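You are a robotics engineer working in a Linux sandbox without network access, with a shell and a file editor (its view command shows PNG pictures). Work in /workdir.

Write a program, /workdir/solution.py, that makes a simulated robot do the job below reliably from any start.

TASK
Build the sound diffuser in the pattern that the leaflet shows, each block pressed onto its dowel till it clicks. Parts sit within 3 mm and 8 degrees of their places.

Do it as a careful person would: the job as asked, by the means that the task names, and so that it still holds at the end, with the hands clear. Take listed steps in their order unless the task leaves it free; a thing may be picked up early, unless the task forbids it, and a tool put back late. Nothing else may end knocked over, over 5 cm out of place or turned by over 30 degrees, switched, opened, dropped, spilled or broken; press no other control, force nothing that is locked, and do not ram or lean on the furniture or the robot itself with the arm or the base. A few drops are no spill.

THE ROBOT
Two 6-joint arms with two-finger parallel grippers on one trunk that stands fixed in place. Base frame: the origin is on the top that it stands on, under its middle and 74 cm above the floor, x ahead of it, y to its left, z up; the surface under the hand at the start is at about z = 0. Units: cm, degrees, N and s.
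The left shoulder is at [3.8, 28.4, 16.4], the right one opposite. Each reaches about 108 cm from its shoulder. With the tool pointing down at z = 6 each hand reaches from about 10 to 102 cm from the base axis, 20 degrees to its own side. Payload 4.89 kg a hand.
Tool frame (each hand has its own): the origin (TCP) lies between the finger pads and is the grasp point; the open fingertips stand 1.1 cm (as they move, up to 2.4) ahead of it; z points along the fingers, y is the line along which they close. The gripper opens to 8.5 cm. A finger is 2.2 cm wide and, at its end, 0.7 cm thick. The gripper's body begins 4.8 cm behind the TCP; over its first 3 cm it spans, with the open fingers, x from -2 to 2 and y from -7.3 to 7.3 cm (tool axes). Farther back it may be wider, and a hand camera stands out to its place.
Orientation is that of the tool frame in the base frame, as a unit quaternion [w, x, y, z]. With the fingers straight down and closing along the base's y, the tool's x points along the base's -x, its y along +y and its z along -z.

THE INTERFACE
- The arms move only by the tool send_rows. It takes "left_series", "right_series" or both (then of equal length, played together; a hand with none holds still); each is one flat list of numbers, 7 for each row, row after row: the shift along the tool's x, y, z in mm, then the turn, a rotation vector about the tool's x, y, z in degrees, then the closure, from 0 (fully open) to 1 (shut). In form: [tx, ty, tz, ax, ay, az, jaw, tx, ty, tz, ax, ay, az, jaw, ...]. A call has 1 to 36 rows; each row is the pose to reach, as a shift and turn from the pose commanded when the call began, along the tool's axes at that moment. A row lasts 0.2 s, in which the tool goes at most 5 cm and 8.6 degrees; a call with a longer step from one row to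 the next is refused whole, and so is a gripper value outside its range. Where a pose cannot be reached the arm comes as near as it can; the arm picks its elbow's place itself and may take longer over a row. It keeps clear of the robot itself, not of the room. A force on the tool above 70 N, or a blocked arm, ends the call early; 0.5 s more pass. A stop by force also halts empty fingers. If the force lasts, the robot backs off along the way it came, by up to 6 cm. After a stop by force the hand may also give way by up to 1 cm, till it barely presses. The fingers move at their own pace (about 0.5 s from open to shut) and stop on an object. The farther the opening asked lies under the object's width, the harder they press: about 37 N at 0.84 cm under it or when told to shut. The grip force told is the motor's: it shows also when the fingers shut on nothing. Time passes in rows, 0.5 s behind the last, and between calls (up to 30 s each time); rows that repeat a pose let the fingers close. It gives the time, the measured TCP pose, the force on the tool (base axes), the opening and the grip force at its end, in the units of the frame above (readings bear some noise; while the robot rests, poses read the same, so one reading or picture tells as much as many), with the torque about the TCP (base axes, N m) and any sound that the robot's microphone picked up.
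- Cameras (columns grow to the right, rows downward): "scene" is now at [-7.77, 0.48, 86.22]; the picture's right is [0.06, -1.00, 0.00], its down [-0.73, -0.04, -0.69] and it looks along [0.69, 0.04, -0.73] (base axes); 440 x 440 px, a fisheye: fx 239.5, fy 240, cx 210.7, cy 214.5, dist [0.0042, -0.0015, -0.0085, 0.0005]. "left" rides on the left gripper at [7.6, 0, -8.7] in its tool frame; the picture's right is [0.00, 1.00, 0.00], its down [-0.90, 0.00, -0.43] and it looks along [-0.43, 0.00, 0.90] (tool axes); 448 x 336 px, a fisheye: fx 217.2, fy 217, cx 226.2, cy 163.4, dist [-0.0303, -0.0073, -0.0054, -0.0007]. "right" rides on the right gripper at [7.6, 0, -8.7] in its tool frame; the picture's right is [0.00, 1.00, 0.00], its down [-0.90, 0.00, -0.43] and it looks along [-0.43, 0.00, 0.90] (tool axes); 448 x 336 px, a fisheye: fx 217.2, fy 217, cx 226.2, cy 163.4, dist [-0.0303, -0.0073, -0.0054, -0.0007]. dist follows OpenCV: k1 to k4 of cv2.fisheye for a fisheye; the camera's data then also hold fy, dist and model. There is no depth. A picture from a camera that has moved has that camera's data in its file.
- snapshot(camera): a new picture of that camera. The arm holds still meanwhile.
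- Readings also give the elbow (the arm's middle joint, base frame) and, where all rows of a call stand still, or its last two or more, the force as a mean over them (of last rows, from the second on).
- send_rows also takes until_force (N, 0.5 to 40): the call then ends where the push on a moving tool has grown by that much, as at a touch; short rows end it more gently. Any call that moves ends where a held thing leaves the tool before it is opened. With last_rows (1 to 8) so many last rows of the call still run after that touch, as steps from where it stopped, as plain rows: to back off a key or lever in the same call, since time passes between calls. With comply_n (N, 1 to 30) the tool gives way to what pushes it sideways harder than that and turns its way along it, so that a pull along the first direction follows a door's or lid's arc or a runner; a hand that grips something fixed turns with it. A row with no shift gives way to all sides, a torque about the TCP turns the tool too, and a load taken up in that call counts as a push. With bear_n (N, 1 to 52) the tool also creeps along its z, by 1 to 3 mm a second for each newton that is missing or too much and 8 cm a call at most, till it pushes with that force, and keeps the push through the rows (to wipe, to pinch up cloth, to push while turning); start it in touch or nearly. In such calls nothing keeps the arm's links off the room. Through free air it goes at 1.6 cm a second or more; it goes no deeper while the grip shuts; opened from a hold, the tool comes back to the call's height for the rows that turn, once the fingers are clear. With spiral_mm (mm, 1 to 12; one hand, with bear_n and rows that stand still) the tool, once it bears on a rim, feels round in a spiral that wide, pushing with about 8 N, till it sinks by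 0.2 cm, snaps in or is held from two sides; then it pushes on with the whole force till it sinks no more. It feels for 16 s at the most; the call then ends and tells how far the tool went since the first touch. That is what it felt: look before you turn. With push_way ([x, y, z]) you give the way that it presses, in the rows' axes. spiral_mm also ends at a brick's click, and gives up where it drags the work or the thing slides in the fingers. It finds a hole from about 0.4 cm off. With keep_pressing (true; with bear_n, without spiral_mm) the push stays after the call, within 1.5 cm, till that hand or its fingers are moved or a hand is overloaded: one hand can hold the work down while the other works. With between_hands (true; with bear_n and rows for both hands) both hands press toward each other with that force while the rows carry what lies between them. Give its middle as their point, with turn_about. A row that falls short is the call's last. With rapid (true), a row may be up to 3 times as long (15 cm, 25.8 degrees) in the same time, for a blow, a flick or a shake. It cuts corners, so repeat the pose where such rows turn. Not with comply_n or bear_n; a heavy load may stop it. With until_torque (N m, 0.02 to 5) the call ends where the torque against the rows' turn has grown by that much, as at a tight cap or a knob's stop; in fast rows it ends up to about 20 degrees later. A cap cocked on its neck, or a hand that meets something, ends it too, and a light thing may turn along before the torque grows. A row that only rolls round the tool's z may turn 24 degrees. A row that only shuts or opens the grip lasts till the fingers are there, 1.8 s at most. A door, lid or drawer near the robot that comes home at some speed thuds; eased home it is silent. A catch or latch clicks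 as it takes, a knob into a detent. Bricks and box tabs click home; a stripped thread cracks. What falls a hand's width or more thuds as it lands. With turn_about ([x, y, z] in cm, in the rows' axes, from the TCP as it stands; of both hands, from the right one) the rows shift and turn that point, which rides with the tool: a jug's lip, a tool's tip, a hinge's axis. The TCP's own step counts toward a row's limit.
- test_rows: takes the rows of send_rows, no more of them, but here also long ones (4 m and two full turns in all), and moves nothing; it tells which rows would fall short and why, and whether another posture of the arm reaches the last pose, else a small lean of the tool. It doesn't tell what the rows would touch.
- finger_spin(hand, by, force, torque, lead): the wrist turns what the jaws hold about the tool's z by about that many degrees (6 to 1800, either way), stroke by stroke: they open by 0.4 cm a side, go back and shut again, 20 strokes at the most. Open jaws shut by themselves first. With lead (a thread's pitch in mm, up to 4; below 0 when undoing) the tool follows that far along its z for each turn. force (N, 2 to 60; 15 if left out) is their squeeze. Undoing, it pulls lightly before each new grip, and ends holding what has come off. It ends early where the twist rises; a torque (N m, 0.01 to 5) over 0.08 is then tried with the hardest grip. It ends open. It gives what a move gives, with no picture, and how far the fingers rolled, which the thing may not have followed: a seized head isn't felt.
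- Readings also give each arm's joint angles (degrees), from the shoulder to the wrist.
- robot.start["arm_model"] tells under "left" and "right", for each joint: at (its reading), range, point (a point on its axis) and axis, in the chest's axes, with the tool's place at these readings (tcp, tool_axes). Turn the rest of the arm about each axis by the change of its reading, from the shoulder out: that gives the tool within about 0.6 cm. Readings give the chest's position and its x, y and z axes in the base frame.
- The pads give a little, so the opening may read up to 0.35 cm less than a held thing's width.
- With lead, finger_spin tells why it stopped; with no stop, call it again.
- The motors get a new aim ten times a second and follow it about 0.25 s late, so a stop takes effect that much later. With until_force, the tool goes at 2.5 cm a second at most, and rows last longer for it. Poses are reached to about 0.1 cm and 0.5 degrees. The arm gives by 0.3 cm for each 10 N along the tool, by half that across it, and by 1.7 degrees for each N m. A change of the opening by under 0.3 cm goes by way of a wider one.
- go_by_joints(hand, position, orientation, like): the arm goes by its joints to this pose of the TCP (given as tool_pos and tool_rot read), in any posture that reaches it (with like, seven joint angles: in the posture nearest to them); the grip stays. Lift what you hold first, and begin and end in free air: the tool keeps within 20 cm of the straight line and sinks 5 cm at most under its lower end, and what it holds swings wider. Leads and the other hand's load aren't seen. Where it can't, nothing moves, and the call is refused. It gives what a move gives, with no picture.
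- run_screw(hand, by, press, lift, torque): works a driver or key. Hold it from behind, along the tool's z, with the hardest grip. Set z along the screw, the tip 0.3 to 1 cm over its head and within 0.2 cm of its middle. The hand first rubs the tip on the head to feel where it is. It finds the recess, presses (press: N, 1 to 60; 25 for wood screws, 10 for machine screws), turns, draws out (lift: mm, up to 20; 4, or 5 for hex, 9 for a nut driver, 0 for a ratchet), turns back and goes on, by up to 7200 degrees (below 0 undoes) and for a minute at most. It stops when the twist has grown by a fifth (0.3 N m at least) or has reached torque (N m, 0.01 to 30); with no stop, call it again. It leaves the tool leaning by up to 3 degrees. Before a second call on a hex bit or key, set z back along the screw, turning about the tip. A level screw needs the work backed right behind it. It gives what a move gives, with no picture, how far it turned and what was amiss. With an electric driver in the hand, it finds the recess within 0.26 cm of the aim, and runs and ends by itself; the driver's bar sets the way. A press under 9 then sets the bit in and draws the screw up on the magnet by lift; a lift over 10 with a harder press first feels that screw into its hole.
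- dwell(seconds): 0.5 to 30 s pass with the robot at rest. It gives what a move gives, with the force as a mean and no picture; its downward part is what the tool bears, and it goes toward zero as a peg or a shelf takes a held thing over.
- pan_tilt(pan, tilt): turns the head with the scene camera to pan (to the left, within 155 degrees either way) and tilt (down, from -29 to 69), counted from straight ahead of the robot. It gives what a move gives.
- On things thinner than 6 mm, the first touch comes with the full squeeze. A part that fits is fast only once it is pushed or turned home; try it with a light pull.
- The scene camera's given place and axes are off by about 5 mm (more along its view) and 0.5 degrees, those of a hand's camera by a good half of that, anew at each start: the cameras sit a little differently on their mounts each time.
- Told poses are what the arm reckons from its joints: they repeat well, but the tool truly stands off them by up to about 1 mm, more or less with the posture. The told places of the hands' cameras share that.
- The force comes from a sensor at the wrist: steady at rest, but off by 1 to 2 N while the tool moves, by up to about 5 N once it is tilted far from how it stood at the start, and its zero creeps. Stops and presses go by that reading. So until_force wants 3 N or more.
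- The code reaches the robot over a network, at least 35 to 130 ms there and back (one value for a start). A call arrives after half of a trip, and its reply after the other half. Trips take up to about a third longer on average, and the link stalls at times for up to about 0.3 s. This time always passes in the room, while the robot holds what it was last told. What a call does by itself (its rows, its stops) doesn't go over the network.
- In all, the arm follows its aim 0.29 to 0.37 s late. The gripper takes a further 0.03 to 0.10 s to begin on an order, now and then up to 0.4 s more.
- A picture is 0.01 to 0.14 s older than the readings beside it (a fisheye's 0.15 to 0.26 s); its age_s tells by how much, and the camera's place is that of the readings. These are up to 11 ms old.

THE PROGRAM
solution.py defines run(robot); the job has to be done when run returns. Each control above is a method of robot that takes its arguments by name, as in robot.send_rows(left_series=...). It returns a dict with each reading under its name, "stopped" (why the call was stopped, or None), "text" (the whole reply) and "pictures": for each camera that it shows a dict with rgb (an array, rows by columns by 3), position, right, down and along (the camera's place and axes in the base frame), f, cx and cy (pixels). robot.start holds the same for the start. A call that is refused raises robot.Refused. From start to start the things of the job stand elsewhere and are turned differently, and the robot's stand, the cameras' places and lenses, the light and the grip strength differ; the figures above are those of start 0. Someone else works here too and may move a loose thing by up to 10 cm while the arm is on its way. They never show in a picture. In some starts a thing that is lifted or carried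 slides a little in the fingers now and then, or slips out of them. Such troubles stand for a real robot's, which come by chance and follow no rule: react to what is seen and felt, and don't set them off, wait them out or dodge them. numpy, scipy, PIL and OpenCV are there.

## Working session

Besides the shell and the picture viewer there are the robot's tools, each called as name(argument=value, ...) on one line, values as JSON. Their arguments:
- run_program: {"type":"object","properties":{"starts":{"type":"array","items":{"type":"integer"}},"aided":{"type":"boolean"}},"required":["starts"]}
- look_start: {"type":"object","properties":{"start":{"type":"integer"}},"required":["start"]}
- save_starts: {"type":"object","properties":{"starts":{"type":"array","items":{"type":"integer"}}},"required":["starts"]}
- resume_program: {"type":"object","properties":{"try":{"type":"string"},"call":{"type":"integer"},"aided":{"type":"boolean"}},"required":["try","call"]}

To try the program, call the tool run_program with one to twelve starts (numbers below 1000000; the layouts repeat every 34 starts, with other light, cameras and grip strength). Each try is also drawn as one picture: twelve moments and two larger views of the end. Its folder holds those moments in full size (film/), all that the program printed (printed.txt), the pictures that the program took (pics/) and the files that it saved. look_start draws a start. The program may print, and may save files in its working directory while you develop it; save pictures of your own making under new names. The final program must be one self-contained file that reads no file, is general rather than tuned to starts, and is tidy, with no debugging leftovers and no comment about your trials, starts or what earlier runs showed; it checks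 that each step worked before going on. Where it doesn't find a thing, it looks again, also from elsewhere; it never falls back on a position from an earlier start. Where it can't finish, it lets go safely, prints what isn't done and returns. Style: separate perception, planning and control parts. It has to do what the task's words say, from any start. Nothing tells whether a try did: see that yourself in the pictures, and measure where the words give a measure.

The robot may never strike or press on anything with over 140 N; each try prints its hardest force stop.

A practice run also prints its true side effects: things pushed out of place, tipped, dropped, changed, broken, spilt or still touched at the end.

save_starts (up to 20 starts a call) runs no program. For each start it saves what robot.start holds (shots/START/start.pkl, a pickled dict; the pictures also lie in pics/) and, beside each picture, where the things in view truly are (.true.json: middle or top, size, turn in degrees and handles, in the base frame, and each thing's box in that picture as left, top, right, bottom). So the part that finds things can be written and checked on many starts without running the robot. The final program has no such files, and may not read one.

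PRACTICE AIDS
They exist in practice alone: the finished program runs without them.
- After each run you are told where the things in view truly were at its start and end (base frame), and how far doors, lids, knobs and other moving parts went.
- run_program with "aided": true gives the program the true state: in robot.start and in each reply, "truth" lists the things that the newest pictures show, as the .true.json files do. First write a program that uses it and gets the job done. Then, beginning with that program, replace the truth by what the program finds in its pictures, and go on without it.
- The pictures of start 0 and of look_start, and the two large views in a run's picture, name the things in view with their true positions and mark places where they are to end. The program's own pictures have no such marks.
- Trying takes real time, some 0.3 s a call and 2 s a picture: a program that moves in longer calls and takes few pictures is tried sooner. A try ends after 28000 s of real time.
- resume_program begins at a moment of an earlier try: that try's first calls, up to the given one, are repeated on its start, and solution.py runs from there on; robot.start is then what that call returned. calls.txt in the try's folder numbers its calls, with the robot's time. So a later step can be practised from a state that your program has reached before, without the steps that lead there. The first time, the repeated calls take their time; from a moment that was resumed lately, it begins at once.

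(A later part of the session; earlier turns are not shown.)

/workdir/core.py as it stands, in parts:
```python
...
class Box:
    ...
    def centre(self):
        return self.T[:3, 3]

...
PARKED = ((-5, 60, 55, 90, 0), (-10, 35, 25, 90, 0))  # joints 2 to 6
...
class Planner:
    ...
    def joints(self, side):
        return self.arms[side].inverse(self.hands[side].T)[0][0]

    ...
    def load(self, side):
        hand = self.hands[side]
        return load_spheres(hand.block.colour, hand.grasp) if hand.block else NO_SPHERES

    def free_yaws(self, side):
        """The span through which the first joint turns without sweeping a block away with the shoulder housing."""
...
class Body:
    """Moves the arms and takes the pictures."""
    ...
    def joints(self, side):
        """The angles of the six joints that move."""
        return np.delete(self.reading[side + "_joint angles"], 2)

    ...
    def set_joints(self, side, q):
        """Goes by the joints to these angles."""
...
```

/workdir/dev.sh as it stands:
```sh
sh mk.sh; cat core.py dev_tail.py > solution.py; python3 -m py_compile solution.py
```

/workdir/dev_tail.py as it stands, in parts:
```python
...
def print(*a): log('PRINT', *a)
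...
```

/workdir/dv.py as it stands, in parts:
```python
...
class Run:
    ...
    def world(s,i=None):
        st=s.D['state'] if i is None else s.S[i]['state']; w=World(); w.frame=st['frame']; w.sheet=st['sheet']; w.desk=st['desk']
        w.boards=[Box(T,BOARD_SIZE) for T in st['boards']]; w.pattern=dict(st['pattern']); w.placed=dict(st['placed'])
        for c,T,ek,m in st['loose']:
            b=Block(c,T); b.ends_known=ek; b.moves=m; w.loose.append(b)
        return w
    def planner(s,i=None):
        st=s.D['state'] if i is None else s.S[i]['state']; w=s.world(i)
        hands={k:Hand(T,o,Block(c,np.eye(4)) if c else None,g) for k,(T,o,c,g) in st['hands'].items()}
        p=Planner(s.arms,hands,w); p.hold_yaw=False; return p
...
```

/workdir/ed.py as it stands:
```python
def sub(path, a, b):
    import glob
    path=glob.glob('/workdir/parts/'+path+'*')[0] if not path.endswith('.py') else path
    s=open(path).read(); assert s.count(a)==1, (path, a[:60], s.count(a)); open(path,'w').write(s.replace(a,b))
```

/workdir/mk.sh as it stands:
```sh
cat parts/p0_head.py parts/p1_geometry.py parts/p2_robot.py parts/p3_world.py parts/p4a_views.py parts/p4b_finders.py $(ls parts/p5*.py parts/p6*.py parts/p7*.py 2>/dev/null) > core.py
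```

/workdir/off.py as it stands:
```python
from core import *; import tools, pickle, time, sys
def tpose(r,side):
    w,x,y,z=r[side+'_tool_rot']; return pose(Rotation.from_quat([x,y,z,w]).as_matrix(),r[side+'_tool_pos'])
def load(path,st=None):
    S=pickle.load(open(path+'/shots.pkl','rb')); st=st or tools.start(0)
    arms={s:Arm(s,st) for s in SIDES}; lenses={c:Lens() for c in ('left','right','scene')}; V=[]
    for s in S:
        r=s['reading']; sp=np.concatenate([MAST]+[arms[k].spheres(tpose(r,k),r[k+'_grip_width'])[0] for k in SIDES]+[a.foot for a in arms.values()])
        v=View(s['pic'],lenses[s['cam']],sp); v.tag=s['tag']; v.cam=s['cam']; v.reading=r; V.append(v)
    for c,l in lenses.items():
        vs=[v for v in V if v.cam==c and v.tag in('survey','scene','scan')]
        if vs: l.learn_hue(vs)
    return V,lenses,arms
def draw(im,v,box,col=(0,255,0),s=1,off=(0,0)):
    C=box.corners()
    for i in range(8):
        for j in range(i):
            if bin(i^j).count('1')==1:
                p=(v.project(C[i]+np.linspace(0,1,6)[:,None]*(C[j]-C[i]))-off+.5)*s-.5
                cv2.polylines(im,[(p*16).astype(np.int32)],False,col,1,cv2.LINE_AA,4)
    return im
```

View /workdir/runs/026_start58/film.png

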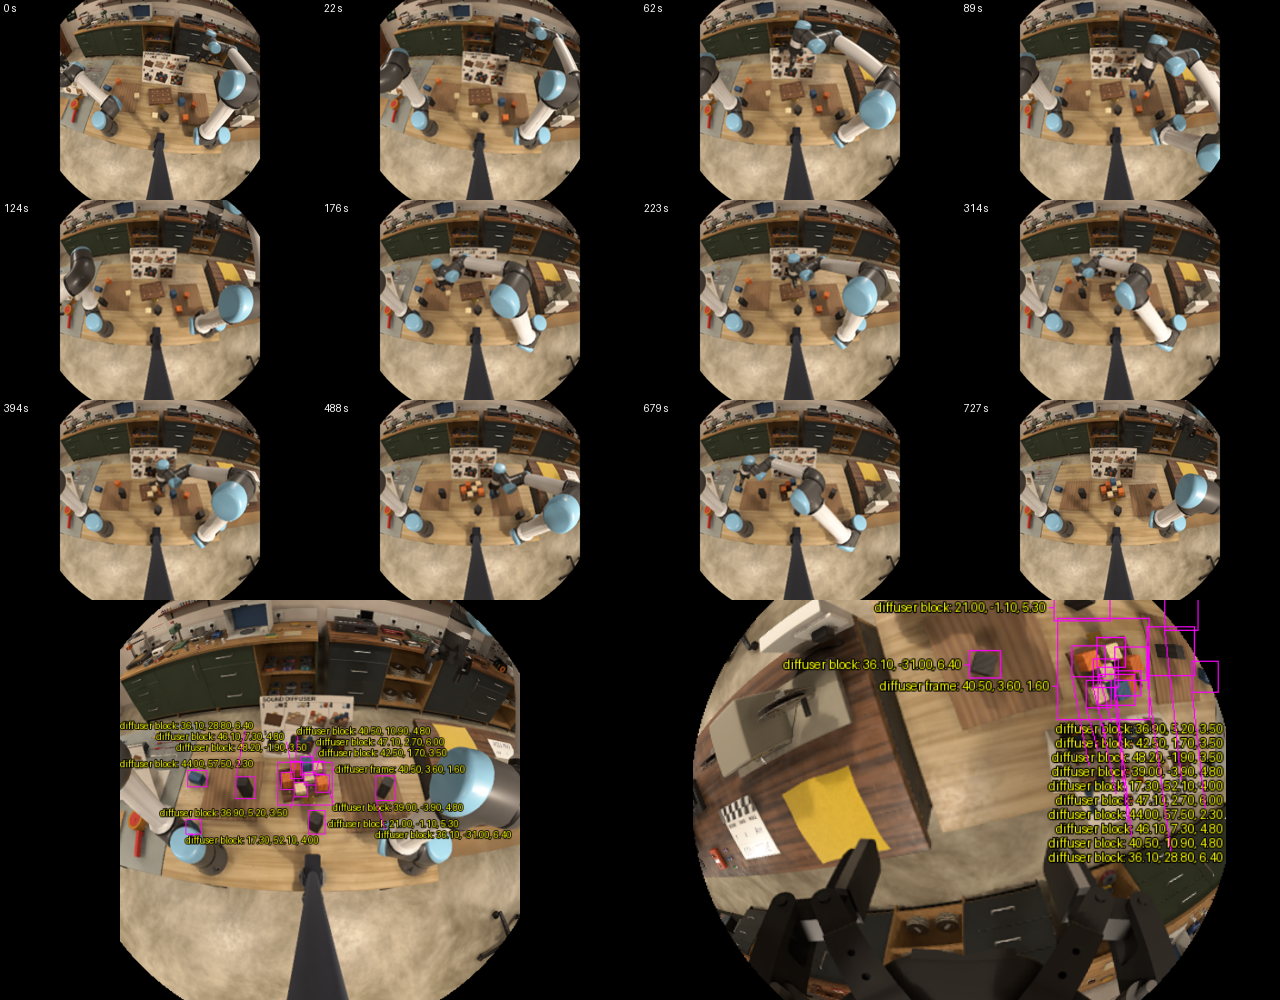

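```bash
cd /workdir; head -20 runs/026_start58/calls.txt | cut -c1-420; cat t15.py; cat parts/p2_robot.py; cat dev_tail.py
```

```text
1 1.6 s go_by_joints
2 3.4 s go_by_joints
3 5.1 s go_by_joints
4 6.8 s go_by_joints
5 8.6 s go_by_joints
6 10.4 s go_by_joints
7 11.5 s go_by_joints
8 13.2 s go_by_joints
9 15.0 s go_by_joints
10 16.7 s go_by_joints
11 18.5 s go_by_joints
12 19.4 s send_rows
13 21.2 s send_rows
14 22.3 s send_rows
15 23.4 s send_rows
16 24.7 s send_rows
17 26.9 s send_rows
18 27.0 s snapshot
19 28.9 s send_rows
20 29.0 s snapshot
from dv import *
for n in (58,330):
    st=pickle.load(open(f'shots/{n}/start.pkl','rb')); arms={k:Arm(k,st) for k in SIDES}; hands={k:Hand(tpose(st,k)) for k in SIDES}
    p=Planner(arms,hands,World()); q0=np.delete(st['left_joint angles'],2); a=arms['left']
    print(n, gap(a.forward(q0[None])[0],hands['left'].T))
    for q in [q0]+p.unfolding('left',q0):
        T=a.forward(q[None]); h,u,f,w=a.links(q[None],(0,0,0,0)); g=moved_spheres(T,np.concatenate(gripper_spheres(8.5))); al=np.concatenate([u,f,w,g],1)
        low=lambda s:(s[0,:,2]-s[0,:,3]).min().round()
        print(q.round(),T[0,:3,3].round(),round(tilt(T[0])),'low',low(u),low(f),low(g),'mast',sphere_gap(al,np.concatenate([MAST,[(-8,0,86,7)]])).round(),'other',sphere_gap(al,p.body_spheres('right')).round(),'self',sphere_gap(g,np.concatenate([u,f],1)).round())
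# ======================================================================================
# The robot's shape and kinematics
# ======================================================================================
SIDES = {"left": 1.0, "right": -1.0}
CAMERA_AT = np.array([7.6, 0.0, -8.7])  # in the tool frame
FULL_OPENING = 8.5
SHOULDER_RADIUS = 8.65
BULK = (2.2, 3.4, 1.4, 1.0)  # by this much the shoulder, upper arm, forearm and wrist are stouter than they look
FOOT_BULK = 1.9


def tip_lead(opening):
    """How far the fingertips stand ahead of the TCP; the fingers swing on 5.7 cm links."""
    return 1.1 + np.sqrt(5.715 ** 2 - (3.76 - (FULL_OPENING - opening) / 2) ** 2) - 4.3


@functools.lru_cache(maxsize=None)
def gripper_spheres(opening):
    """Spheres that cover the gripper and its camera, in the tool frame: (pads), (all else)."""
    half, tip = opening / 2, tip_lead(opening)
    crank = (5.5 + 0.1 * opening, -5.7 - 0.3 * opening)
    pads, rest = [], [bead((0, 0, -13.5), (0, 0, -16), 4.0), bead((4.5, 0, -11.5), (6.5, 0, -10.7), 0.9),
                      [(8.15, 0, -9.9, 2.0)]]
    for s in (-1, 1):
        for x in (-0.7, 0, 0.7):
            pads.append(bead((x, s * (half + 0.4), tip - 0.4), (x, s * (half + 0.55), tip - 3.6), 0.42, 0.8))
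        for x in (-1, 1):
            rest.append(bead((0.6 * x, s * (half + 1.0), tip - 4.4), (0.6 * x, s * (half + 2.1), tip - 5.0), 0.85, 1.3))
            rest.append(bead((0.6 * x, s * (half + 2.1), tip - 6.2), (0.6 * x, s * crank[0], crank[1]), 0.9, 1.5))
            rest.append(bead((1.3 * x, s * (half + 0.7), tip - 4.7), (1.3 * x, s * 1.3, -7.6), 0.7, 1.5))
        rest.append([(0, s * 1.0, -6.3, 1.5), (0, s * 4.5, -8.2, 1.2)])
        rest.append(bead((s * 1.3, -2.4, -7.3), (s * 1.3, 2.4, -7.3), 1.3, 1.6))
    for radius, z in ((2.1, -9.0), (2.5, -11.0)):
        rest.append(np.column_stack([radius * compass(8) + z * Z, np.full(8, 1.5)]))
    return np.concatenate(pads), np.concatenate(rest)


MAST = np.concatenate([np.column_stack([3.1 * compass(8) + 1.5 * Z, np.full(8, 2.1)]), [(0, 0, 5.5, 4.0), (-6.5, 0, 9, 3.5)],
                       bead((0, 0, 12), (-9, 0, 78), 2.2, 3.0)])
BRACKET = Box.between((-6.5, -2.6, 9.0), (7.2, 2.6, 10.5))  # the plate that overhangs the mast's foot
BRACKET_SPHERES = np.concatenate([bead((-5, y, 9.75), (6.2, y, 9.75), 1.4) for y in (-1.5, 0, 1.5)])


class Arm:
    """Closed-form kinematics of one arm, with the elbow up and the wrist bent down."""

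    def __init__(self, side, start):
        model = start["arm_model"][side]
        point, axis = np.array(model["point"]), np.array(model["axis"])
        self.sign = SIDES[side]
        self.base = point[0] + start["chest position"]
        inward = -self.sign * unit(axis[1])
        self.shoulder_offset = (point[1] - point[0]) @ inward
        self.elbow_offset = (point[3] - point[0]) @ inward
        self.wrist_offset = (point[5] - point[0]) @ inward
        self.upper = np.linalg.norm(np.cross(point[3] - point[1], inward))
        self.fore = np.linalg.norm(point[4] - point[3])
        self.knuckle = abs((point[6] - point[5]) @ unit(axis[5]))
        self.hand = abs((np.array(model["tcp"]) - point[5]) @ unit(axis[6]))
        self.limits = np.delete(np.array(model["range"], float), 2, axis=0)
        self.foot = np.concatenate([bead(self.base - 15 * Z, self.base - 14 * Z, 7.6), bead(self.base - 10 * Z, self.base + 2 * Z, 6.0, 3)])

    def _axes(self, q):
        """Unit vectors along the links for joint angles q (n x 6, degrees)."""
        q = np.radians(q)
        yaw = -self.sign * q[:, 0]
        out = np.stack([np.cos(yaw), np.sin(yaw), 0 * yaw], -1)
        inward = self.sign * np.cross(out, Z)

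        def leaning(a):
            return np.sin(a)[:, None] * out + np.cos(a)[:, None] * Z

        pitch = q[:, 1] + q[:, 2] - q[:, 3] + np.pi / 2
        along = np.sin(q[:, 4:5]) * leaning(pitch + np.pi / 2) + np.cos(q[:, 4:5]) * inward
        return inward, leaning(q[:, 1]), leaning(q[:, 1] + q[:, 2]), leaning(pitch), along

    def forward(self, q):
        """Tool poses (n x 4 x 4) for joint angles (n x 6)."""
        inward, upper, fore, knuckle, along = self._axes(q)
        roll = np.radians(self.sign * q[:, 5:6])
        x = -np.cos(roll) * knuckle + np.sin(roll) * np.cross(along, knuckle)
        T = np.tile(np.eye(4), (len(q), 1, 1))
        T[:, :3, 0], T[:, :3, 1], T[:, :3, 2] = x, np.cross(along, x), along
        T[:, :3, 3] = (self.base + self.wrist_offset * inward + self.upper * upper + self.fore * fore
                       + self.knuckle * knuckle + self.hand * along)
        return T

    def inverse(self, T):
        """Joint angles for tool poses, and the degrees left to the nearest limit (below 0: out of reach)."""
        T = np.asarray(T).reshape(-1, 4, 4)
        along = T[:, :3, 2]
        wrist = T[:, :3, 3] - self.hand * along - self.base
        radius = np.hypot(wrist[:, 0], wrist[:, 1])
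        swing = np.arcsin(np.clip(self.wrist_offset / (radius + 1e-9), -1, 1))
        yaw = np.arctan2(wrist[:, 1], wrist[:, 0]) + self.sign * swing
        out = np.stack([np.cos(yaw), np.sin(yaw), 0 * yaw], -1)
        inward = self.sign * np.cross(out, Z)
        bend = np.arccos(np.clip((along * inward).sum(-1), -1, 1))
        pitch = np.arctan2(-along[:, 2], (along * out).sum(-1))
        knuckle = np.sin(pitch)[:, None] * out + np.cos(pitch)[:, None] * Z
        goal = wrist - self.knuckle * knuckle
        r, h = (goal * out).sum(-1), goal[:, 2]
        cosine = (r * r + h * h - self.upper ** 2 - self.fore ** 2) / (2 * self.upper * self.fore)
        elbow = np.arccos(np.clip(cosine, -1, 1))
        shoulder = np.arctan2(r, h) - np.arctan2(self.fore * np.sin(elbow), self.upper + self.fore * np.cos(elbow))
        x = T[:, :3, 0]
        roll = self.sign * np.arctan2((x * np.cross(along, knuckle)).sum(-1), -(x * knuckle).sum(-1))
        q = np.degrees(np.stack([-self.sign * yaw, shoulder, elbow, shoulder + elbow - pitch + np.pi / 2, bend, roll], -1))
        spare = np.minimum(q - self.limits[:, 0], self.limits[:, 1] - q).min(-1)
        singular = np.stack([80 - np.degrees(swing), q[:, 2] - 12, 72 - np.abs(q[:, 4] - 90)]).min(0)
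        return q, np.minimum(spare, singular)

    def links(self, q, bulk=BULK):
        """Spheres that cover the links: (shoulder), (upper arm), (forearm), (wrist)."""
        inward, upper, fore, knuckle, along = self._axes(q)
        base = np.tile(self.base, (len(q), 1))
        shoulder = base + self.shoulder_offset * inward
        top = shoulder + self.upper * upper
        elbow = base + self.elbow_offset * inward + self.upper * upper
        wrist = elbow + self.fore * fore
        cross = wrist + (self.wrist_offset - self.elbow_offset) * inward
        hub = cross + self.knuckle * knuckle
        groups = ([bead(base + 4 * inward, shoulder + 0.5 * inward, 6.2, 3)],
                  [bead(shoulder + 4 * upper, top, 5.2, 4)],
                  [bead(elbow, wrist, 3.9, 4), bead(elbow + inward, top + 1.5 * inward, 6.2, 4)],
                  [bead(wrist - 2 * inward, cross, 4.3, 3), bead(cross - 2 * knuckle, hub, 4.3, 3),
                   bead(hub - 2 * along, hub + 8 * along, 4.3, 3)])
        return [grown(np.concatenate(group, 1), by) for group, by in zip(groups, bulk)]

    def shoulder_ball(self, yaws):
        """Where the shoulder's bulk lies for each angle of the first joint; it reaches down to the taller blocks."""
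        return self.base + self.shoulder_offset * self._axes(np.pad(yaws[:, None], ((0, 0), (0, 5))))[0]

    def spheres(self, poses, opening, bulk=BULK):
        """Spheres that cover all that moves of the arm, for each of the tool's poses."""
        poses = np.reshape(poses, (-1, 4, 4))
        hand = moved_spheres(poses, np.concatenate(gripper_spheres(round(opening, 1))))
        return np.concatenate(self.links(self.inverse(poses)[0], bulk) + [hand], 1)


@dataclass
class Hand:
    T: np.ndarray  # the commanded pose
    opening: float = FULL_OPENING
    block: object = None  # what it holds
    grasp: np.ndarray = None  # the tool's pose in that block's axes


# ---------------- dev instrumentation
import pickle, time, traceback, builtins
np.set_printoptions(precision=2, suppress=True, linewidth=200)
_S = dict(shots=[], t0=time.time(), b=None, calls=0)
def log(*a):
    b = _S['b']
    with open('log.txt', 'a') as f: builtins.print(f"[{b.body.reading['t'] if b else 0:.0f} p{len(_S['shots'])}]", *a, file=f)
def print(*a): log('PRINT', *a)
def bs(b): return f"{b.colour}{b.centre} t{angle_between(b.T[:3,2],Z):.0f} s{b.support:.2f}"
def gs(g): return f"{g[:3,3]} {rotvec(g[:3,:3]@DOWN.T)}"
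def spy(owner, name, after):
    f = getattr(owner, name) if owner else globals()[name]
    def g(*a, **k):
        t = time.process_time(); r = f(*a, **k); after(r, time.process_time() - t, *a, **k); return r
    setattr(owner, name, g) if owner else globals().__setitem__(name, g)
def _state():
    b = _S['b']; w = b.world
    return dict(frame=w.frame, sheet=w.sheet, desk=w.desk, boards=[x.T for x in w.boards], loose=[(x.colour, x.T, x.ends_known, x.moves) for x in w.loose], pattern=dict(w.pattern), placed=dict(w.placed),
                hands={s: (h.T, h.opening, h.block.colour if h.block else None, h.grasp) for s, h in b.body.hands.items()}, lenses={c: (l.error, l.hue) for c, l in b.body.lenses.items()})
def _view(r, dt, self, camera, picture):
    r.n = len(_S['shots'])
    _S['shots'].append(dict(cam=camera, pic={k: v for k, v in picture.items() if k != 'rgb'}, png=cv2.imencode('.png', np.asarray(picture['rgb'], np.uint8))[1], tag='',
                            reading={k: v for k, v in self.reading.items() if k not in ('pictures', 'arm_model', 'truth', 'text')}, state=_state()))
spy(Body, 'view', _view)
def _send(r, dt, self, side, poses, **o):
    _S['calls'] += 1; R = self.reading
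    if R['stopped'] or R.get('heard') or 'bear_n' in o: log('  send', side[0], o.get('until_force', 'spiral' if o else ''), 'p', R[side + '_tool_pos'], 'F', R[side + '_ft_force'], 'w', R[side + '_grip_width'], (R['stopped'] or '').replace('stopped in row', '').replace('the force on the tool changed', 'F')[:(150 if 'bear_n' in o else 24 if o else 90)], R.get('heard'))
    elif gap(self.measured(side), poses[-1])[0] > 0.5: log('  SHORT', side[0], poses[-1][:3, 3], R[side + '_tool_pos'], R[side + '_joint angles'], R['text'][:200])
spy(Body, 'send', _send)
spy(Body, 'set_joints', lambda r, dt, s, side, q: log('  JOINTS', side[0], q, s.joints(side), s.reading[side + '_tool_pos'], s.reading['stopped']))
spy(Scout, 'check_shoulders', lambda r, dt, s: log('shoulders', [bs(b) for b in s.world.loose], [s.planner.free_yaws(k) for k in SIDES]))
spy(Scout, 'survey', lambda r, dt, s: log('survey', s.world.desk, s.world.frame[:2, 3], round(heading(s.world.frame[:, 0]), 1), ''.join(c[:3][-1] + c[0] for c in s.world.pattern.values()), [l.error[:3] for l in s.body.lenses.values()], '\n   ' + '\n   '.join(bs(b) for b in s.world.loose)))
spy(Scout, 'look_at', lambda r, dt, s, p, d, n=1, **k: log('look_at', np.array(p), d, len(r), 'of', n) if d < 43 or not r else 0)
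spy(Scout, 'add_blocks', lambda r, dt, s, v, near=None, radius=0: log('add', near, {c: s.missing(c) for c in COLOURS if s.missing(c)}))
spy(Scout, 'lose', lambda r, dt, s, b: log('LOSE', bs(b)))
spy(Scout, 'find_frame', lambda r, dt, s: log('FINDFRAME', s.world.frame[:2, 3], round(heading(s.world.frame[:, 0]), 1)))
spy(Scout, 'track_block', lambda r, dt, s, b, v: log('tracked', bs(b), b.ends_known, len(b.views)))
spy(None, 'hole_contrast', lambda r, dt, v, b, e, s: log('  hole', b.colour, e, round(r, 3), 't', round(angle_between(b.T[:3, 2], Z))) if r is not None else 0)
spy(None, 'fit_held', lambda r, dt, v, c, T: log('  held', c, round(r.support, 2), r.count, (inverse(T) @ r.T)[:3, 3], rotvec((inverse(T) @ r.T)[:3, :3])))
spy(None, 'track_frame', lambda r, dt, v, w, o=(): log('  frame', None if r is None else ((inverse(w.frame) @ r)[:2, 3], round(heading((inverse(w.frame) @ r)[:, 0]), 2)), round(fit_frame([v], w, w.frame if r is None else r, (.15,), o).support, 2)))
spy(Planner, 'next_pick', lambda r, dt, s: log('pick', r and (r.side, bs(r.block), r.opening, 'tilt', round(tilt(r.goal)), 'pitch', round(tilt(inverse(r.block.T) @ r.goal))), f'{dt:.1f}s'))
spy(Planner, 'set_down', lambda r, dt, s, side: log('set_down', r and (r.goal[:3, 3], round(tilt(r.goal))), f'{dt:.1f}s'))
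spy(Planner, 'seating', lambda r, dt, s, side: log('NO SEATING', gs(s.hands[side].grasp)) if not r and tilt(s.hands[side].grasp) < 25 else 0)
spy(Builder, 'leave_on', lambda r, dt, s, side, cell: log('PLACED', cell, s.world.placed[cell], len(s.world.placed)))
_po = Builder.press_on
def _p(self, move): _S['goal'] = move.goal; _S['sp'] = 0; return _po(self, move)
Builder.press_on = _p
_lo = Builder.leave_on
def _l(self, side, cell):
    if 'goal' in _S: log('  ERR', side[0], self.body.hands[side].block.colour, (inverse(_S['goal']) @ self.body.measured(side))[:3, 3], 'spirals', _S['sp'], 'pitch', round(tilt(self.body.hands[side].grasp)))
    return _lo(self, side, cell)
Builder.leave_on = _l
spy(Body, 'search_hole', lambda r, dt, s, side: _S.__setitem__('sp', _S['sp'] + 1))
_init = Builder.__init__
def _i(self, robot): _init(self, robot); _S['b'] = self
Builder.__init__ = _i
_fetch = Builder.fetch
def _f(self):
    if self.body.reading['t'] > 1500: raise Stuck('DEV LIMIT')
    return _fetch(self)
Builder.fetch = _f
_run = run
def run(robot):
    try: _run(robot)
    except Exception: log('CRASH', traceback.format_exc())
    log('END placed', len(_S['b'].world.placed), 'calls', _S['calls'], 'real', round(time.time() - _S['t0']), 'cpu', round(time.process_time()))
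    pickle.dump(dict(shots=_S['shots'], state=_state()), open('dev.pkl', 'wb'))
```

```bash
cd /workdir; cat > t16.py <<'E'
from dv import *
R=Run('026_start58')
for i in (22,24,25,36,46,79,None):
    p=R.planner(i); print(i,p.joints('left').round(), None if i is None else R.S[i]['reading']['left_joint angles'], p.free_yaws('left'), [(b.colour,b.centre.round(1).tolist()) for b in p.world.loose if b.centre[1]>35])
E
python3 t16.py; python3 dv.py 026_start58 b 5 23 24 36 81 87
```

```text
22 [-111.   -5.   60.   55.   90.   -0.] [-111.2, -5.1, 0.0, 60.1, 55.2, 90.1, -0.2] (np.float64(-170.0), np.float64(-110.0)) [('black', [28.0, 45.8, 5.3])]
24 [-123.  -22.  110.   54.   83.   10.] [-122.8, -21.8, 0.0, 109.9, 53.9, 83.2, 10.0] (np.float64(-170.0), np.float64(-117.0)) [('orange', [51.9, 47.0, 3.9]), ('blue', [44.0, 57.7, 2.3]), ('black', [27.8, 45.9, 6.4]), ('cream', [30.7, 52.8, 2.1])]
25 [-150.  -61.  120.   32.  108.  -57.] [-150.7, -61.1, 0.0, 119.9, 31.5, 108.0, -57.9] (np.float64(-170.0), np.float64(-117.0)) [('orange', [51.9, 47.0, 3.9]), ('blue', [44.0, 57.7, 2.3]), ('black', [27.8, 45.9, 6.4]), ('cream', [30.7, 52.8, 2.1])]
36 [-150.   -5.   60.   55.   90.   -0.] [-150.2, -5.2, 0.0, 60.2, 55.1, 89.9, -0.1] (np.float64(-170.0), np.float64(-117.0)) [('orange', [51.9, 47.0, 3.9]), ('blue', [44.0, 57.7, 2.3]), ('black', [27.8, 45.9, 6.4]), ('cream', [30.7, 52.8, 2.1])]
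46 [-150.   -5.   60.   55.   90.   -0.] [-150.2, -5.2, 0.0, 60.2, 55.1, 89.9, -0.1] (np.float64(-170.0), np.float64(-149.0)) [('orange', [51.9, 47.0, 3.9]), ('blue', [44.0, 57.7, 2.3]), ('cream', [30.7, 52.8, 2.1]), ('blue', [15.8, 54.0, 5.0])]
79 [-150.   -5.   60.   55.   90.   -0.] [-150.2, -5.2, 0.0, 60.2, 55.1, 89.9, -0.1] (np.float64(-170.0), np.float64(-149.0)) [('blue', [44.0, 57.7, 2.3]), ('blue', [15.8, 54.0, 5.0])]
None [-150.   -5.   60.   55.   90.   -0.] None (np.float64(-170.0), np.float64(-148.0)) [('blue', [44.0, 57.6, 2.3]), ('blue', [17.2, 52.3, 4.0])]
```

View /workdir/v/a.png

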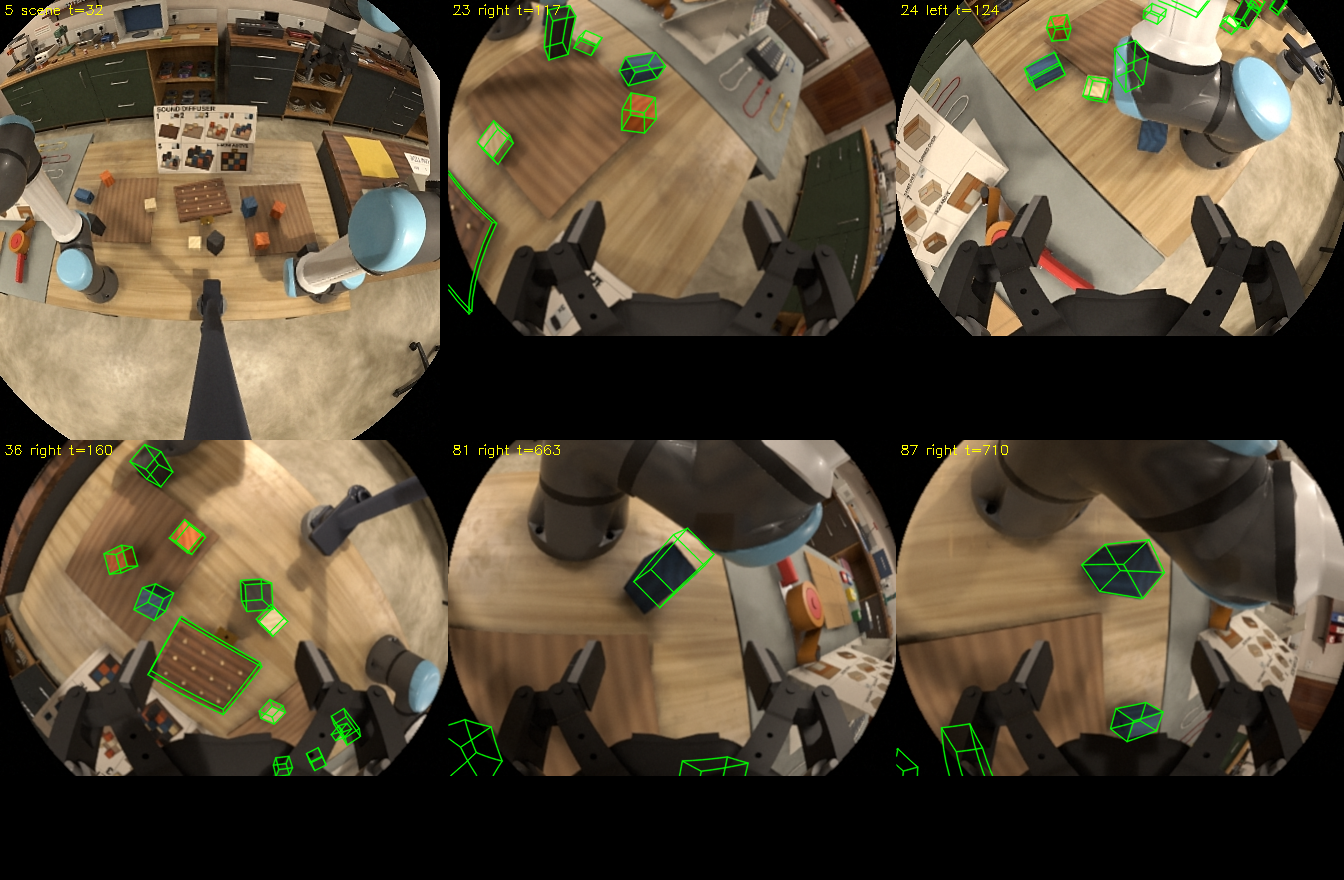

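```bash
cd /workdir; ./mk.sh; cp core.py solution.py; cat >> solution.py <<'E'
np.set_printoptions(precision=1, suppress=True, linewidth=200)
def run(robot):
    body = Body(robot); side='left'
    q0 = body.joints(side); print('start', q0)
    def step(q):
        try: body.set_joints(side, np.array(q,float)); ok=True
        except Setback as e: print('  SETBACK', e); ok=False
        print(f"{body.reading['t']:.1f}", np.array(q), body.joints(side), body.reading['left_tool_pos'], body.reading['stopped'])
        return ok
    def path(a,b,n):
        return all(step(q) for q in np.linspace(a,b,n+1)[1:])
    A=np.array([q0[0],10,30,*q0[3:]]); B=np.array([q0[0],10,30,40,90,0])
    print('up'); path(q0,A,2)
    print('5 steps'); path(A,B,5); print('back'); path(body.joints(side),A,5)
    print('3 steps'); path(body.joints(side),B,3); print('back'); path(body.joints(side),A,3)
    print('6 steps'); path(body.joints(side),B,6); print('back'); path(body.joints(side),A,6)
    print('1 step'); path(body.joints(side),B,1); print('back'); path(body.joints(side),A,1)
E
```

```text
(no output)
```

run_program(starts=[58], aided=true)

```text
start 58: the program ran to its end; ended at 60 s after 32 calls; force stops 0; side effects: none; picture: runs/027_start58/film.png
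truly, at the start (base frame, cm): diffuser frame middle [40.5, 3.7, 1.6], turned 103.0 degrees; diffuser block middle [30.8, 52.7, 2.3], turned 29.0 degrees; diffuser block middle [22.8, 6.3, 1.5], turned -180.0 degrees; diffuser block middle [38.7, 24.7, 2.6], turned -168.0 degrees; diffuser block middle [22.8, -18.0, 3.9], turned 96.0 degrees; diffuser block middle [19.0, 42.7, 4.0], turned 7.0 degrees; diffuser block middle [36.3, -14.2, 5.1], turned 18.0 degrees; diffuser block middle [44.0, 57.5, 2.3], turned -107.0 degrees; diffuser block middle [35.8, -25.9, 3.9], turned -118.0 degrees; diffuser block middle [51.9, 46.9, 3.9], turned 133.0 degrees; diffuser block middle [21.5, -1.3, 5.3], turned 139.0 degrees; diffuser block middle [28.6, 43.6, 6.4], turned 126.0 degrees; return box leaflet middle [41.9, 100.0, 13.3], turned -90.0 degrees; diffuser leaflet middle [66.0, 2.9, 13.3], turned -91.0 degrees; red tape gun middle [15.9, 87.4, 2.9], turned 10.0 degrees; patch lead middle [60.0, 85.8, 0.3]
truly, at the end (base frame, cm): diffuser frame middle [40.5, 3.7, 1.6], turned 103.0 degrees; diffuser block middle [30.8, 52.7, 2.3], turned 29.0 degrees; diffuser block middle [22.8, 6.3, 1.5], turned -180.0 degrees; diffuser block middle [38.7, 24.7, 2.6], turned -168.0 degrees; diffuser block middle [22.8, -18.0, 3.9], turned 96.0 degrees; diffuser block middle [17.6, 50.1, 4.0], turned 21.0 degrees; diffuser block middle [36.3, -14.2, 5.1], turned 18.0 degrees; diffuser block middle [44.0, 57.5, 2.3], turned -107.0 degrees; diffuser block middle [35.8, -25.9, 3.9], turned -118.0 degrees; diffuser block middle [51.9, 46.9, 3.9], turned 133.0 degrees; diffuser block middle [21.5, -1.3, 5.3], turned 139.0 degrees; diffuser block middle [28.4, 45.1, 6.4], turned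 98.0 degrees; diffuser leaflet middle [66.0, 2.9, 13.3], turned -91.0 degrees; block board middle [34.6, -26.8, 0.6], turned -85.0 degrees
.5] [47.69, 47.7, 93.25] None
18.7 [-67.7   9.9  30.1 199.7 -54.   89.8] [-68.    9.6  30.8 199.7 -53.9  89.2] [37.75, 46.7, 73.39] None
20.5 [-67.7  10.   30.  239.5 -90.  112.3] [-67.9   9.8  30.4 239.7 -89.9 112.1] [30.17, 65.82, 62.08] None
3 steps
22.8 [-67.8   9.9  30.3 173.1 -29.9  74.7] [-67.8   9.8  30.6 172.9 -30.2  74.5] [44.16, 44.72, 87.28] None
25.1 [-67.8   9.9  30.1 106.6  30.   37.4] [-67.8   9.8  30.4 106.7  29.8  37.3] [55.81, 73.08, 92.59] None
27.3 [-67.7  10.   30.   40.   90.    0. ] [-67.8   9.7  30.4  40.4  89.9   0. ] [34.51, 76.3, 64.1] None
back
29.8 [-67.8   9.8  30.3 106.8  29.9  37.4] [-67.8   9.7  30.4 106.8  30.1  37.2] [55.78, 72.98, 92.65] None
32.0 [-67.7   9.9  30.1 173.1 -30.   74.9] [-67.6   9.8  30.3 173.3 -29.9  74.9] [44.2, 44.51, 87.31] None
34.3 [-67.7  10.   30.  239.5 -90.  112.3] [-67.6  10.   30.1 239.5 -90.1 112.5] [30.23, 65.77, 62.1] None
6 steps
36.0 [-67.6  10.   30.1 206.2 -60.1  93.8] [-67.5  10.2  29.6 206.3 -60.2  94.1] [36.36, 48.84, 70.27] None
37.6 [-67.6  10.   30.1 173.  -30.1  75. ] [-67.6  10.2  29.7 173.  -30.2  75. ] [44.15, 44.53, 87.29] None
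39.3 [-67.7  10.   30.1 139.8  -0.   56.2] [-67.6   9.7  30.6 138.9  -0.1  55.2] [52.53, 56.26, 98.09] None
40.9 [-67.7  10.   30.  106.5  30.   37.5] [-67.8   9.9  30.3 106.7  29.6  37.6] [55.88, 73.02, 92.6] None
42.5 [-67.7  10.   30.   73.2  60.   18.8] [-67.9   9.5  31.   73.9  59.4  18.6] [49.49, 80.8, 76.21] None
44.1 [-67.7  10.   30.   40.   90.    0. ] [-67.8   9.6  30.7  40.6  89.8  -0.1] [34.56, 76.26, 64.04] None
back
45.8 [-67.8   9.7  30.6  73.8  59.8  18.6] [-67.8   9.9  30.2  73.4  60.   18.8] [49.45, 80.82, 76.22] None
47.4 [-67.8   9.7  30.5 106.9  29.9  37.4] [-67.7   9.7  30.4 106.7  30.3  37.5] [55.8, 72.98, 92.6] None
49.0 [-67.8   9.8  30.4 140.   -0.1  56.1] [-67.8   8.   32.9 136.2   0.1  51.3] [52.4, 56.18, 98.08] None
50.7 [-67.7   9.9  30.2 173.2 -30.1  74.8] [-67.9   9.7  30.3 173.3 -30.   74.8] [44.13, 44.56, 87.31] None
52.3 [-67.7   9.9  30.1 206.3 -60.   93.6] [-68.1   9.5  30.8 206.5 -59.8  93.2] [36.32, 48.91, 70.28] None
53.9 [-67.7  10.   30.  239.5 -90.  112.3] [-67.8  10.   30.  239.4 -90.  112.1] [30.2, 65.83, 62.11] None
1 step
60.1 [-67.7  10.   30.   40.   90.    0. ] [-67.8   9.9  30.2  40.1  89.9   0. ] [34.55, 76.28, 64.06] None
back
  SETBACK a move was refused: it found no way there; nothing moved
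60.1 [-67.7  10.   30.  239.5 -90.  112.3] [-67.8   9.9  30.2  40.1  89.9   0. ] [34.55, 76.28, 64.06] None
```

```bash
cd /workdir; head -16 runs/027_start58/printed.txt; ls runs/027_start58/film; cat shots/58/pics/*scene*.true.json | python3 -c "
import json,sys
d=json.load(sys.stdin)
for t in (d if isinstance(d,list) else d.get('things',d)): print(t)" | cut -c1-200 | head -30
```

```text
start [-67.7  57.2   2.3 239.5 -90.  112.3]
up
1.4 [-67.7  33.6  16.1 239.5 -90.  112.3] [-67.8  33.4  16.4 239.6 -89.8 112.2] [36.47, 80.96, 51.65] None
2.9 [-67.7  10.   30.  239.5 -90.  112.3] [-67.6   9.9  30.1 239.6 -90.1 112.4] [30.24, 65.73, 62.13] None
5 steps
4.6 [-67.7  10.   30.  199.6 -54.   89.8] [-67.4  10.2  29.5 199.7 -54.2  90.2] [37.76, 46.64, 73.37] None
6.4 [-67.7  10.   30.  159.7 -18.   67.4] [-67.7   9.8  30.5 159.4 -18.3  66.8] [47.66, 47.71, 93.2] None
8.2 [-67.7  10.   30.  119.8  18.   44.9] [-67.8  10.1  30.1 120.2  17.6  44.9] [55.52, 66.76, 96.78] None
9.9 [-67.7  10.   30.   79.9  54.   22.5] [-67.9   9.9  30.2  79.9  53.6  22.5] [51.58, 80.38, 79.69] None
11.7 [-67.7  10.   30.   40.   90.    0. ] [-67.9   9.7  30.5  40.3  89.8  -0.3] [34.52, 76.33, 64.07] None
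back
13.5 [-67.9   9.8  30.4  80.1  53.8  22.2] [-67.8  10.1  29.6  79.4  54.1  22.1] [51.51, 80.35, 79.67] None
15.2 [-67.8   9.8  30.3 120.   17.9  44.7] [-67.8   9.7  30.5 119.7  18.1  44.3] [55.45, 66.73, 96.73] None
17.0 [-67.8   9.9  30.2 159.8 -18.1  67.3] [-67.9   9.5  30.7 160.2 -17.7  67.5] [47.69, 47.7, 93.25] None
18.7 [-67.7   9.9  30.1 199.7 -54.   89.8] [-68.    9.6  30.8 199.7 -53.9  89.2] [37.75, 46.7, 73.39] None
20.5 [-67.7  10.   30.  239.5 -90.  112.3] [-67.9   9.8  30.4 239.7 -89.9 112.1] [30.17, 65.82, 62.08] None
00_0s.png
01_6s.png
02_12s.png
03_17s.png
04_23s.png
05_30s.png
06_30s.png
07_36s.png
08_42s.png
09_49s.png
10_60s.png
11_60s.png
{'name': 'diffuser frame', 'centre': [40.5, 3.7, 1.6], 'size': [21.2, 19.6, 3.2], 'yaw': 103.0, 'tilt': 0, 'foot_top_z': [0.0, 3.2], 'box': [194, 193, 250, 236]}
{'name': 'diffuser block', 'centre': [30.8, 52.7, 2.3], 'size': [4.5, 4.5, 3.0], 'yaw': 29.0, 'tilt': 17, 'foot_top_z': [0.0, 4.7]}
{'name': 'diffuser block', 'centre': [22.8, 6.3, 1.5], 'size': [4.5, 4.5, 3.0], 'yaw': -180.0, 'tilt': 0, 'foot_top_z': [0.0, 3.0], 'box': [202, 247, 216, 262]}
{'name': 'diffuser block', 'centre': [38.7, 24.7, 2.6], 'size': [4.5, 4.5, 3.0], 'yaw': -168.0, 'tilt': 0, 'foot_top_z': [1.1, 4.1], 'box': [163, 204, 176, 218]}
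{'name': 'diffuser block', 'centre': [22.8, -18.0, 3.9], 'size': [4.5, 4.5, 5.5], 'yaw': 96.0, 'tilt': 0, 'foot_top_z': [1.1, 6.6], 'box': [267, 251, 284, 268]}
{'name': 'diffuser block', 'centre': [19.0, 42.7, 4.0], 'size': [4.5, 4.5, 8.0], 'yaw': 7.0, 'tilt': 0, 'foot_top_z': [0.0, 8.0]}
{'name': 'diffuser block', 'centre': [36.3, -14.2, 5.1], 'size': [4.5, 4.5, 8.0], 'yaw': 18.0, 'tilt': 0, 'foot_top_z': [1.1, 9.1], 'box': [258, 213, 276, 235]}
{'name': 'diffuser block', 'centre': [44.0, 57.5, 2.3], 'size': [4.5, 4.5, 8.0], 'yaw': -107.0, 'tilt': 90, 'foot_top_z': [0.0, 4.5], 'box': [94, 184, 115, 204]}
{'name': 'diffuser block', 'centre': [35.8, -25.9, 3.9], 'size': [4.5, 4.5, 5.5], 'yaw': -118.0, 'tilt': 0, 'foot_top_z': [1.1, 6.6], 'box': [286, 221, 304, 241]}
{'name': 'diffuser block', 'centre': [51.9, 46.9, 3.9], 'size': [4.5, 4.5, 5.5], 'yaw': 133.0, 'tilt': 0, 'foot_top_z': [1.1, 6.6], 'box': [121, 170, 137, 189]}
{'name': 'diffuser block', 'centre': [21.5, -1.3, 5.3], 'size': [4.5, 4.5, 10.5], 'yaw': 139.0, 'tilt': 0, 'foot_top_z': [0.0, 10.5], 'box': [221, 243, 240, 269]}
{'name': 'diffuser block', 'centre': [28.6, 43.6, 6.4], 'size': [4.5, 4.5, 10.5], 'yaw': 126.0, 'tilt': 0, 'foot_top_z': [1.1, 11.6]}
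{'name': 'return box leaflet', 'centre': [41.9, 100.0, 13.3], 'size': [42.0, 19.3, 26.5], 'yaw': -90.0, 'tilt': 0, 'foot_top_z': [0.0, 26.5], 'box': [-6, 138, 80, 213]}
{'name': 'diffuser leaflet', 'centre': [66.0, 2.9, 13.3], 'size': [42.0, 19.3, 26.5], 'yaw': -91.0, 'tilt': 0, 'foot_top_z': [0.0, 26.5], 'box': [181, 114, 288, 192]}
{'name': 'red tape gun', 'centre': [15.9, 87.4, 2.9], 'size': [30.7, 12.5, 5.8], 'yaw': 10.0, 'tilt': 0, 'foot_top_z': [0.0, 5.8], 'handles': [[7.0, 84.1, 2.9]], 'box': [22, 206, 56, 274]}
{'name': 'patch lead', 'centre': [60.0, 85.8, 0.3], 'corners': [[58.3, 78.1, 0.2], [61.5, 78.4, 0.2], [62.2, 95.1, 0.7], [57.8, 95.1, 0.7]], 'top_z': 0.7, 'box': [60, 161, 86, 173]}
```

View /workdir/runs/027_start58/film.png

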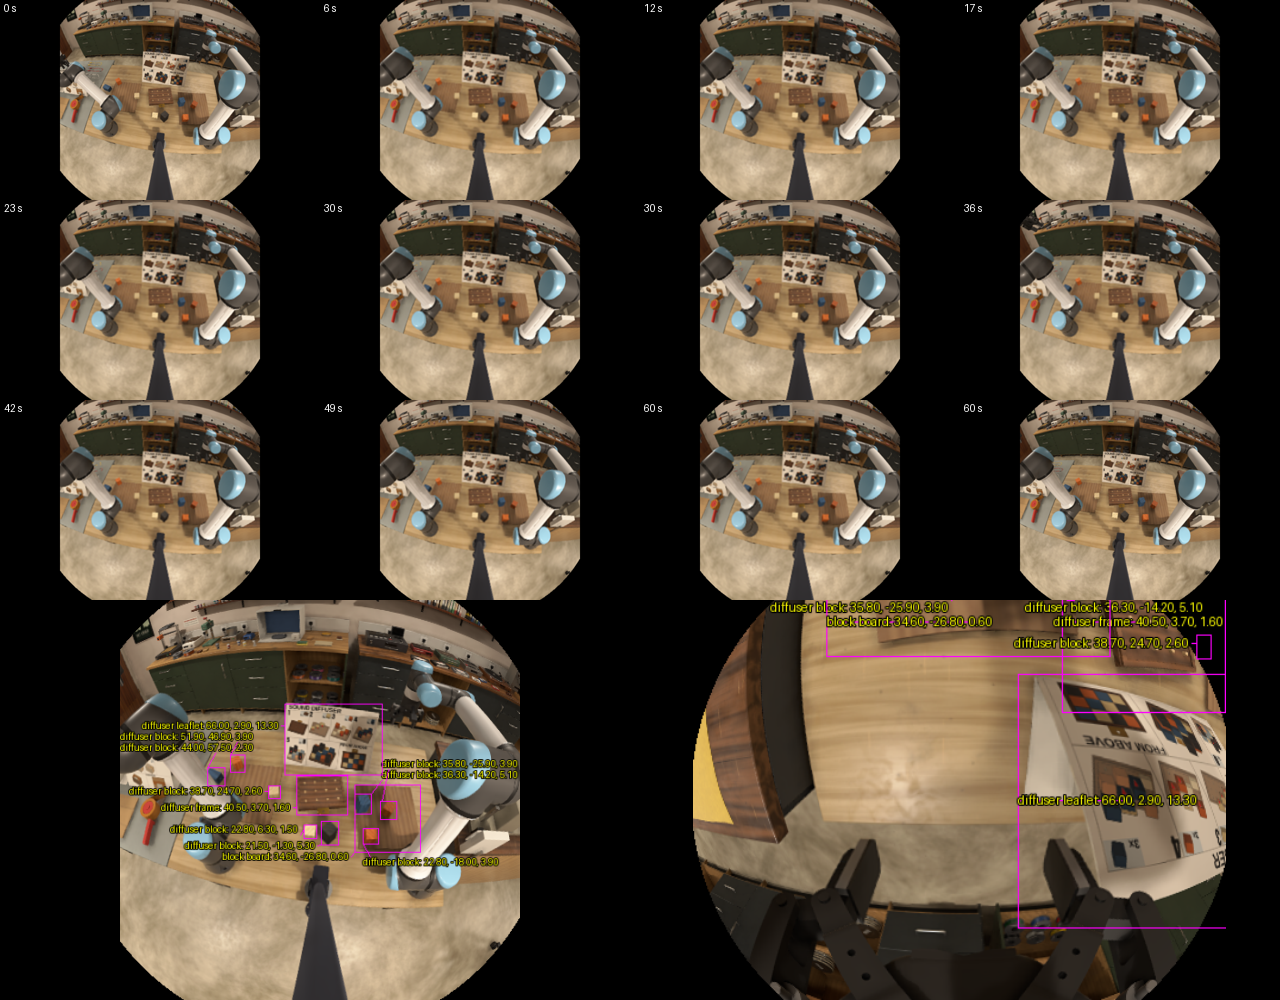

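```bash
cd /workdir; python3 - <<'E'
from ed import sub
sub('p5','''UPRIGHT = (-10, 25, 15, 90, 0)
''','''RAISED = (10, 30, 40, 90, 0)  # the wrist is high up, and well off the axis of the first joint
UPRIGHT = (-10, 25, 15, 90, 0)  # slim enough to turn past the mast
''')
sub('p5','''        yaw = q[0] if q[0] < 60 else 25  # the shoulder housing passes behind the foot on the way there
        stops = np.array([q, (q[0], *UPRIGHT[:2], *q[3:]), (q[0], *UPRIGHT), (yaw, *UPRIGHT), (yaw, *PARKED[0])])
''','''        stops = [q, (q[0], *RAISED[:2], *q[3:]), (q[0], *RAISED)]
        if q[0] >= 60:  # the shoulder housing passes behind the foot on the way round
            stops += [(q[0], *UPRIGHT), (25, *UPRIGHT)]
        stops = np.array([*stops, (stops[-1][0], *PARKED[0])])
''')
E
./mk.sh; python3 t15.py; ./dev.sh
```

```text
58 (np.float64(0.07940437572997597), np.float64(0.16205682887044992))
[-68.  57.   2. 240. -90. 112.] [41. 92. 35.] 0 low 13.0 33.0 34.0 mast [37.] other [55.] self [2.]
[-68.  34.  16. 240. -90. 112.] [36. 81. 52.] 10 low 15.0 46.0 50.0 mast [36.] other [54.] self [2.]
[-68.  10.  30. 240. -90. 112.] [30. 66. 62.] 20 low 15.0 52.0 60.0 mast [35.] other [53.] self [2.]
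[-68.  10.  30. 200. -54.  90.] [38. 47. 73.] 41 low 15.0 52.0 70.0 mast [35.] other [53.] self [9.]
[-68.  10.  30. 160. -18.  67.] [48. 48. 93.] 81 low 15.0 52.0 86.0 mast [35.] other [53.] self [15.]
[-68.  10.  30. 120.  18.  45.] [56. 67. 97.] 87 low 15.0 52.0 91.0 mast [35.] other [53.] self [15.]
[-68.  10.  30.  80.  54.  22.] [52. 80. 80.] 52 low 15.0 52.0 75.0 mast [35.] other [53.] self [13.]
[-68.  10.  30.  40.  90.   0.] [35. 76. 64.] 0 low 15.0 52.0 63.0 mast [35.] other [53.] self [10.]
[-68.  -5.  60.  55.  90.   0.] [33. 72. 57.] 0 low 15.0 53.0 56.0 mast [31.] other [46.] self [10.]
330 (np.float64(0.038719998268190864), np.float64(0.11459152082901332))
[162. -83.  99.  16.  90. 162.] [22. 61. 35.] 0 low 12.0 16.0 34.0 mast [48.] other [68.] self [10.]
[162. -52.  76.  16.  90. 162.] [12. 58. 53.] 8 low 14.0 36.0 52.0 mast [45.] other [64.] self [10.]
[162. -21.  53.  16.  90. 162.] [-6. 52. 63.] 16 low 15.0 50.0 62.0 mast [29.] other [61.] self [10.]
[162.  10.  30.  16.  90. 162.] [-28.  45.  62.] 24 low 15.0 52.0 60.0 mast [23.] other [57.] self [10.]
[162.  10.  30.  21.  90. 129.] [-31.  44.  62.] 19 low 15.0 52.0 60.0 mast [23.] other [57.] self [10.]
[162.  10.  30.  26.  90.  97.] [-33.  43.  62.] 14 low 15.0 52.0 60.0 mast [23.] other [57.] self [10.]
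[162.  10.  30.  30.  90.  65.] [-35.  43.  63.] 10 low 15.0 52.0 61.0 mast [23.] other [57.] self [10.]
[162.  10.  30.  35.  90.  32.] [-37.  42.  63.] 5 low 15.0 52.0 62.0 mast [23.] other [57.] self [10.]
[162.  10.  30.  40.  90.   0.] [-39.  41.  64.] 0 low 15.0 52.0 63.0 mast [23.] other [57.] self [10.]
[162. -10.  25.  15.  90.   0.] [-10.  51.  72.] 0 low 15.0 52.0 71.0 mast [32.] other [59.] self [8.]
[128. -10.  25.  15.  90.   0.] [-12.  40.  72.] 0 low 15.0 52.0 71.0 mast [28.] other [61.] self [8.]
[ 93. -10.  25.  15.  90.   0.] [-8. 30. 72.] 0 low 15.0 52.0 71.0 mast [19.] other [53.] self [8.]
[ 59. -10.  25.  15.  90.   0.] [ 1. 24. 72.] 0 low 15.0 52.0 71.0 mast [14.] other [45.] self [8.]
[ 25. -10.  25.  15.  90.   0.] [12. 24. 72.] 0 low 15.0 52.0 71.0 mast [18.] other [41.] self [8.]
[25. -5. 60. 55. 90.  0.] [35. 14. 57.] 0 low 15.0 53.0 56.0 mast [21.] other [30.] self [10.]
```

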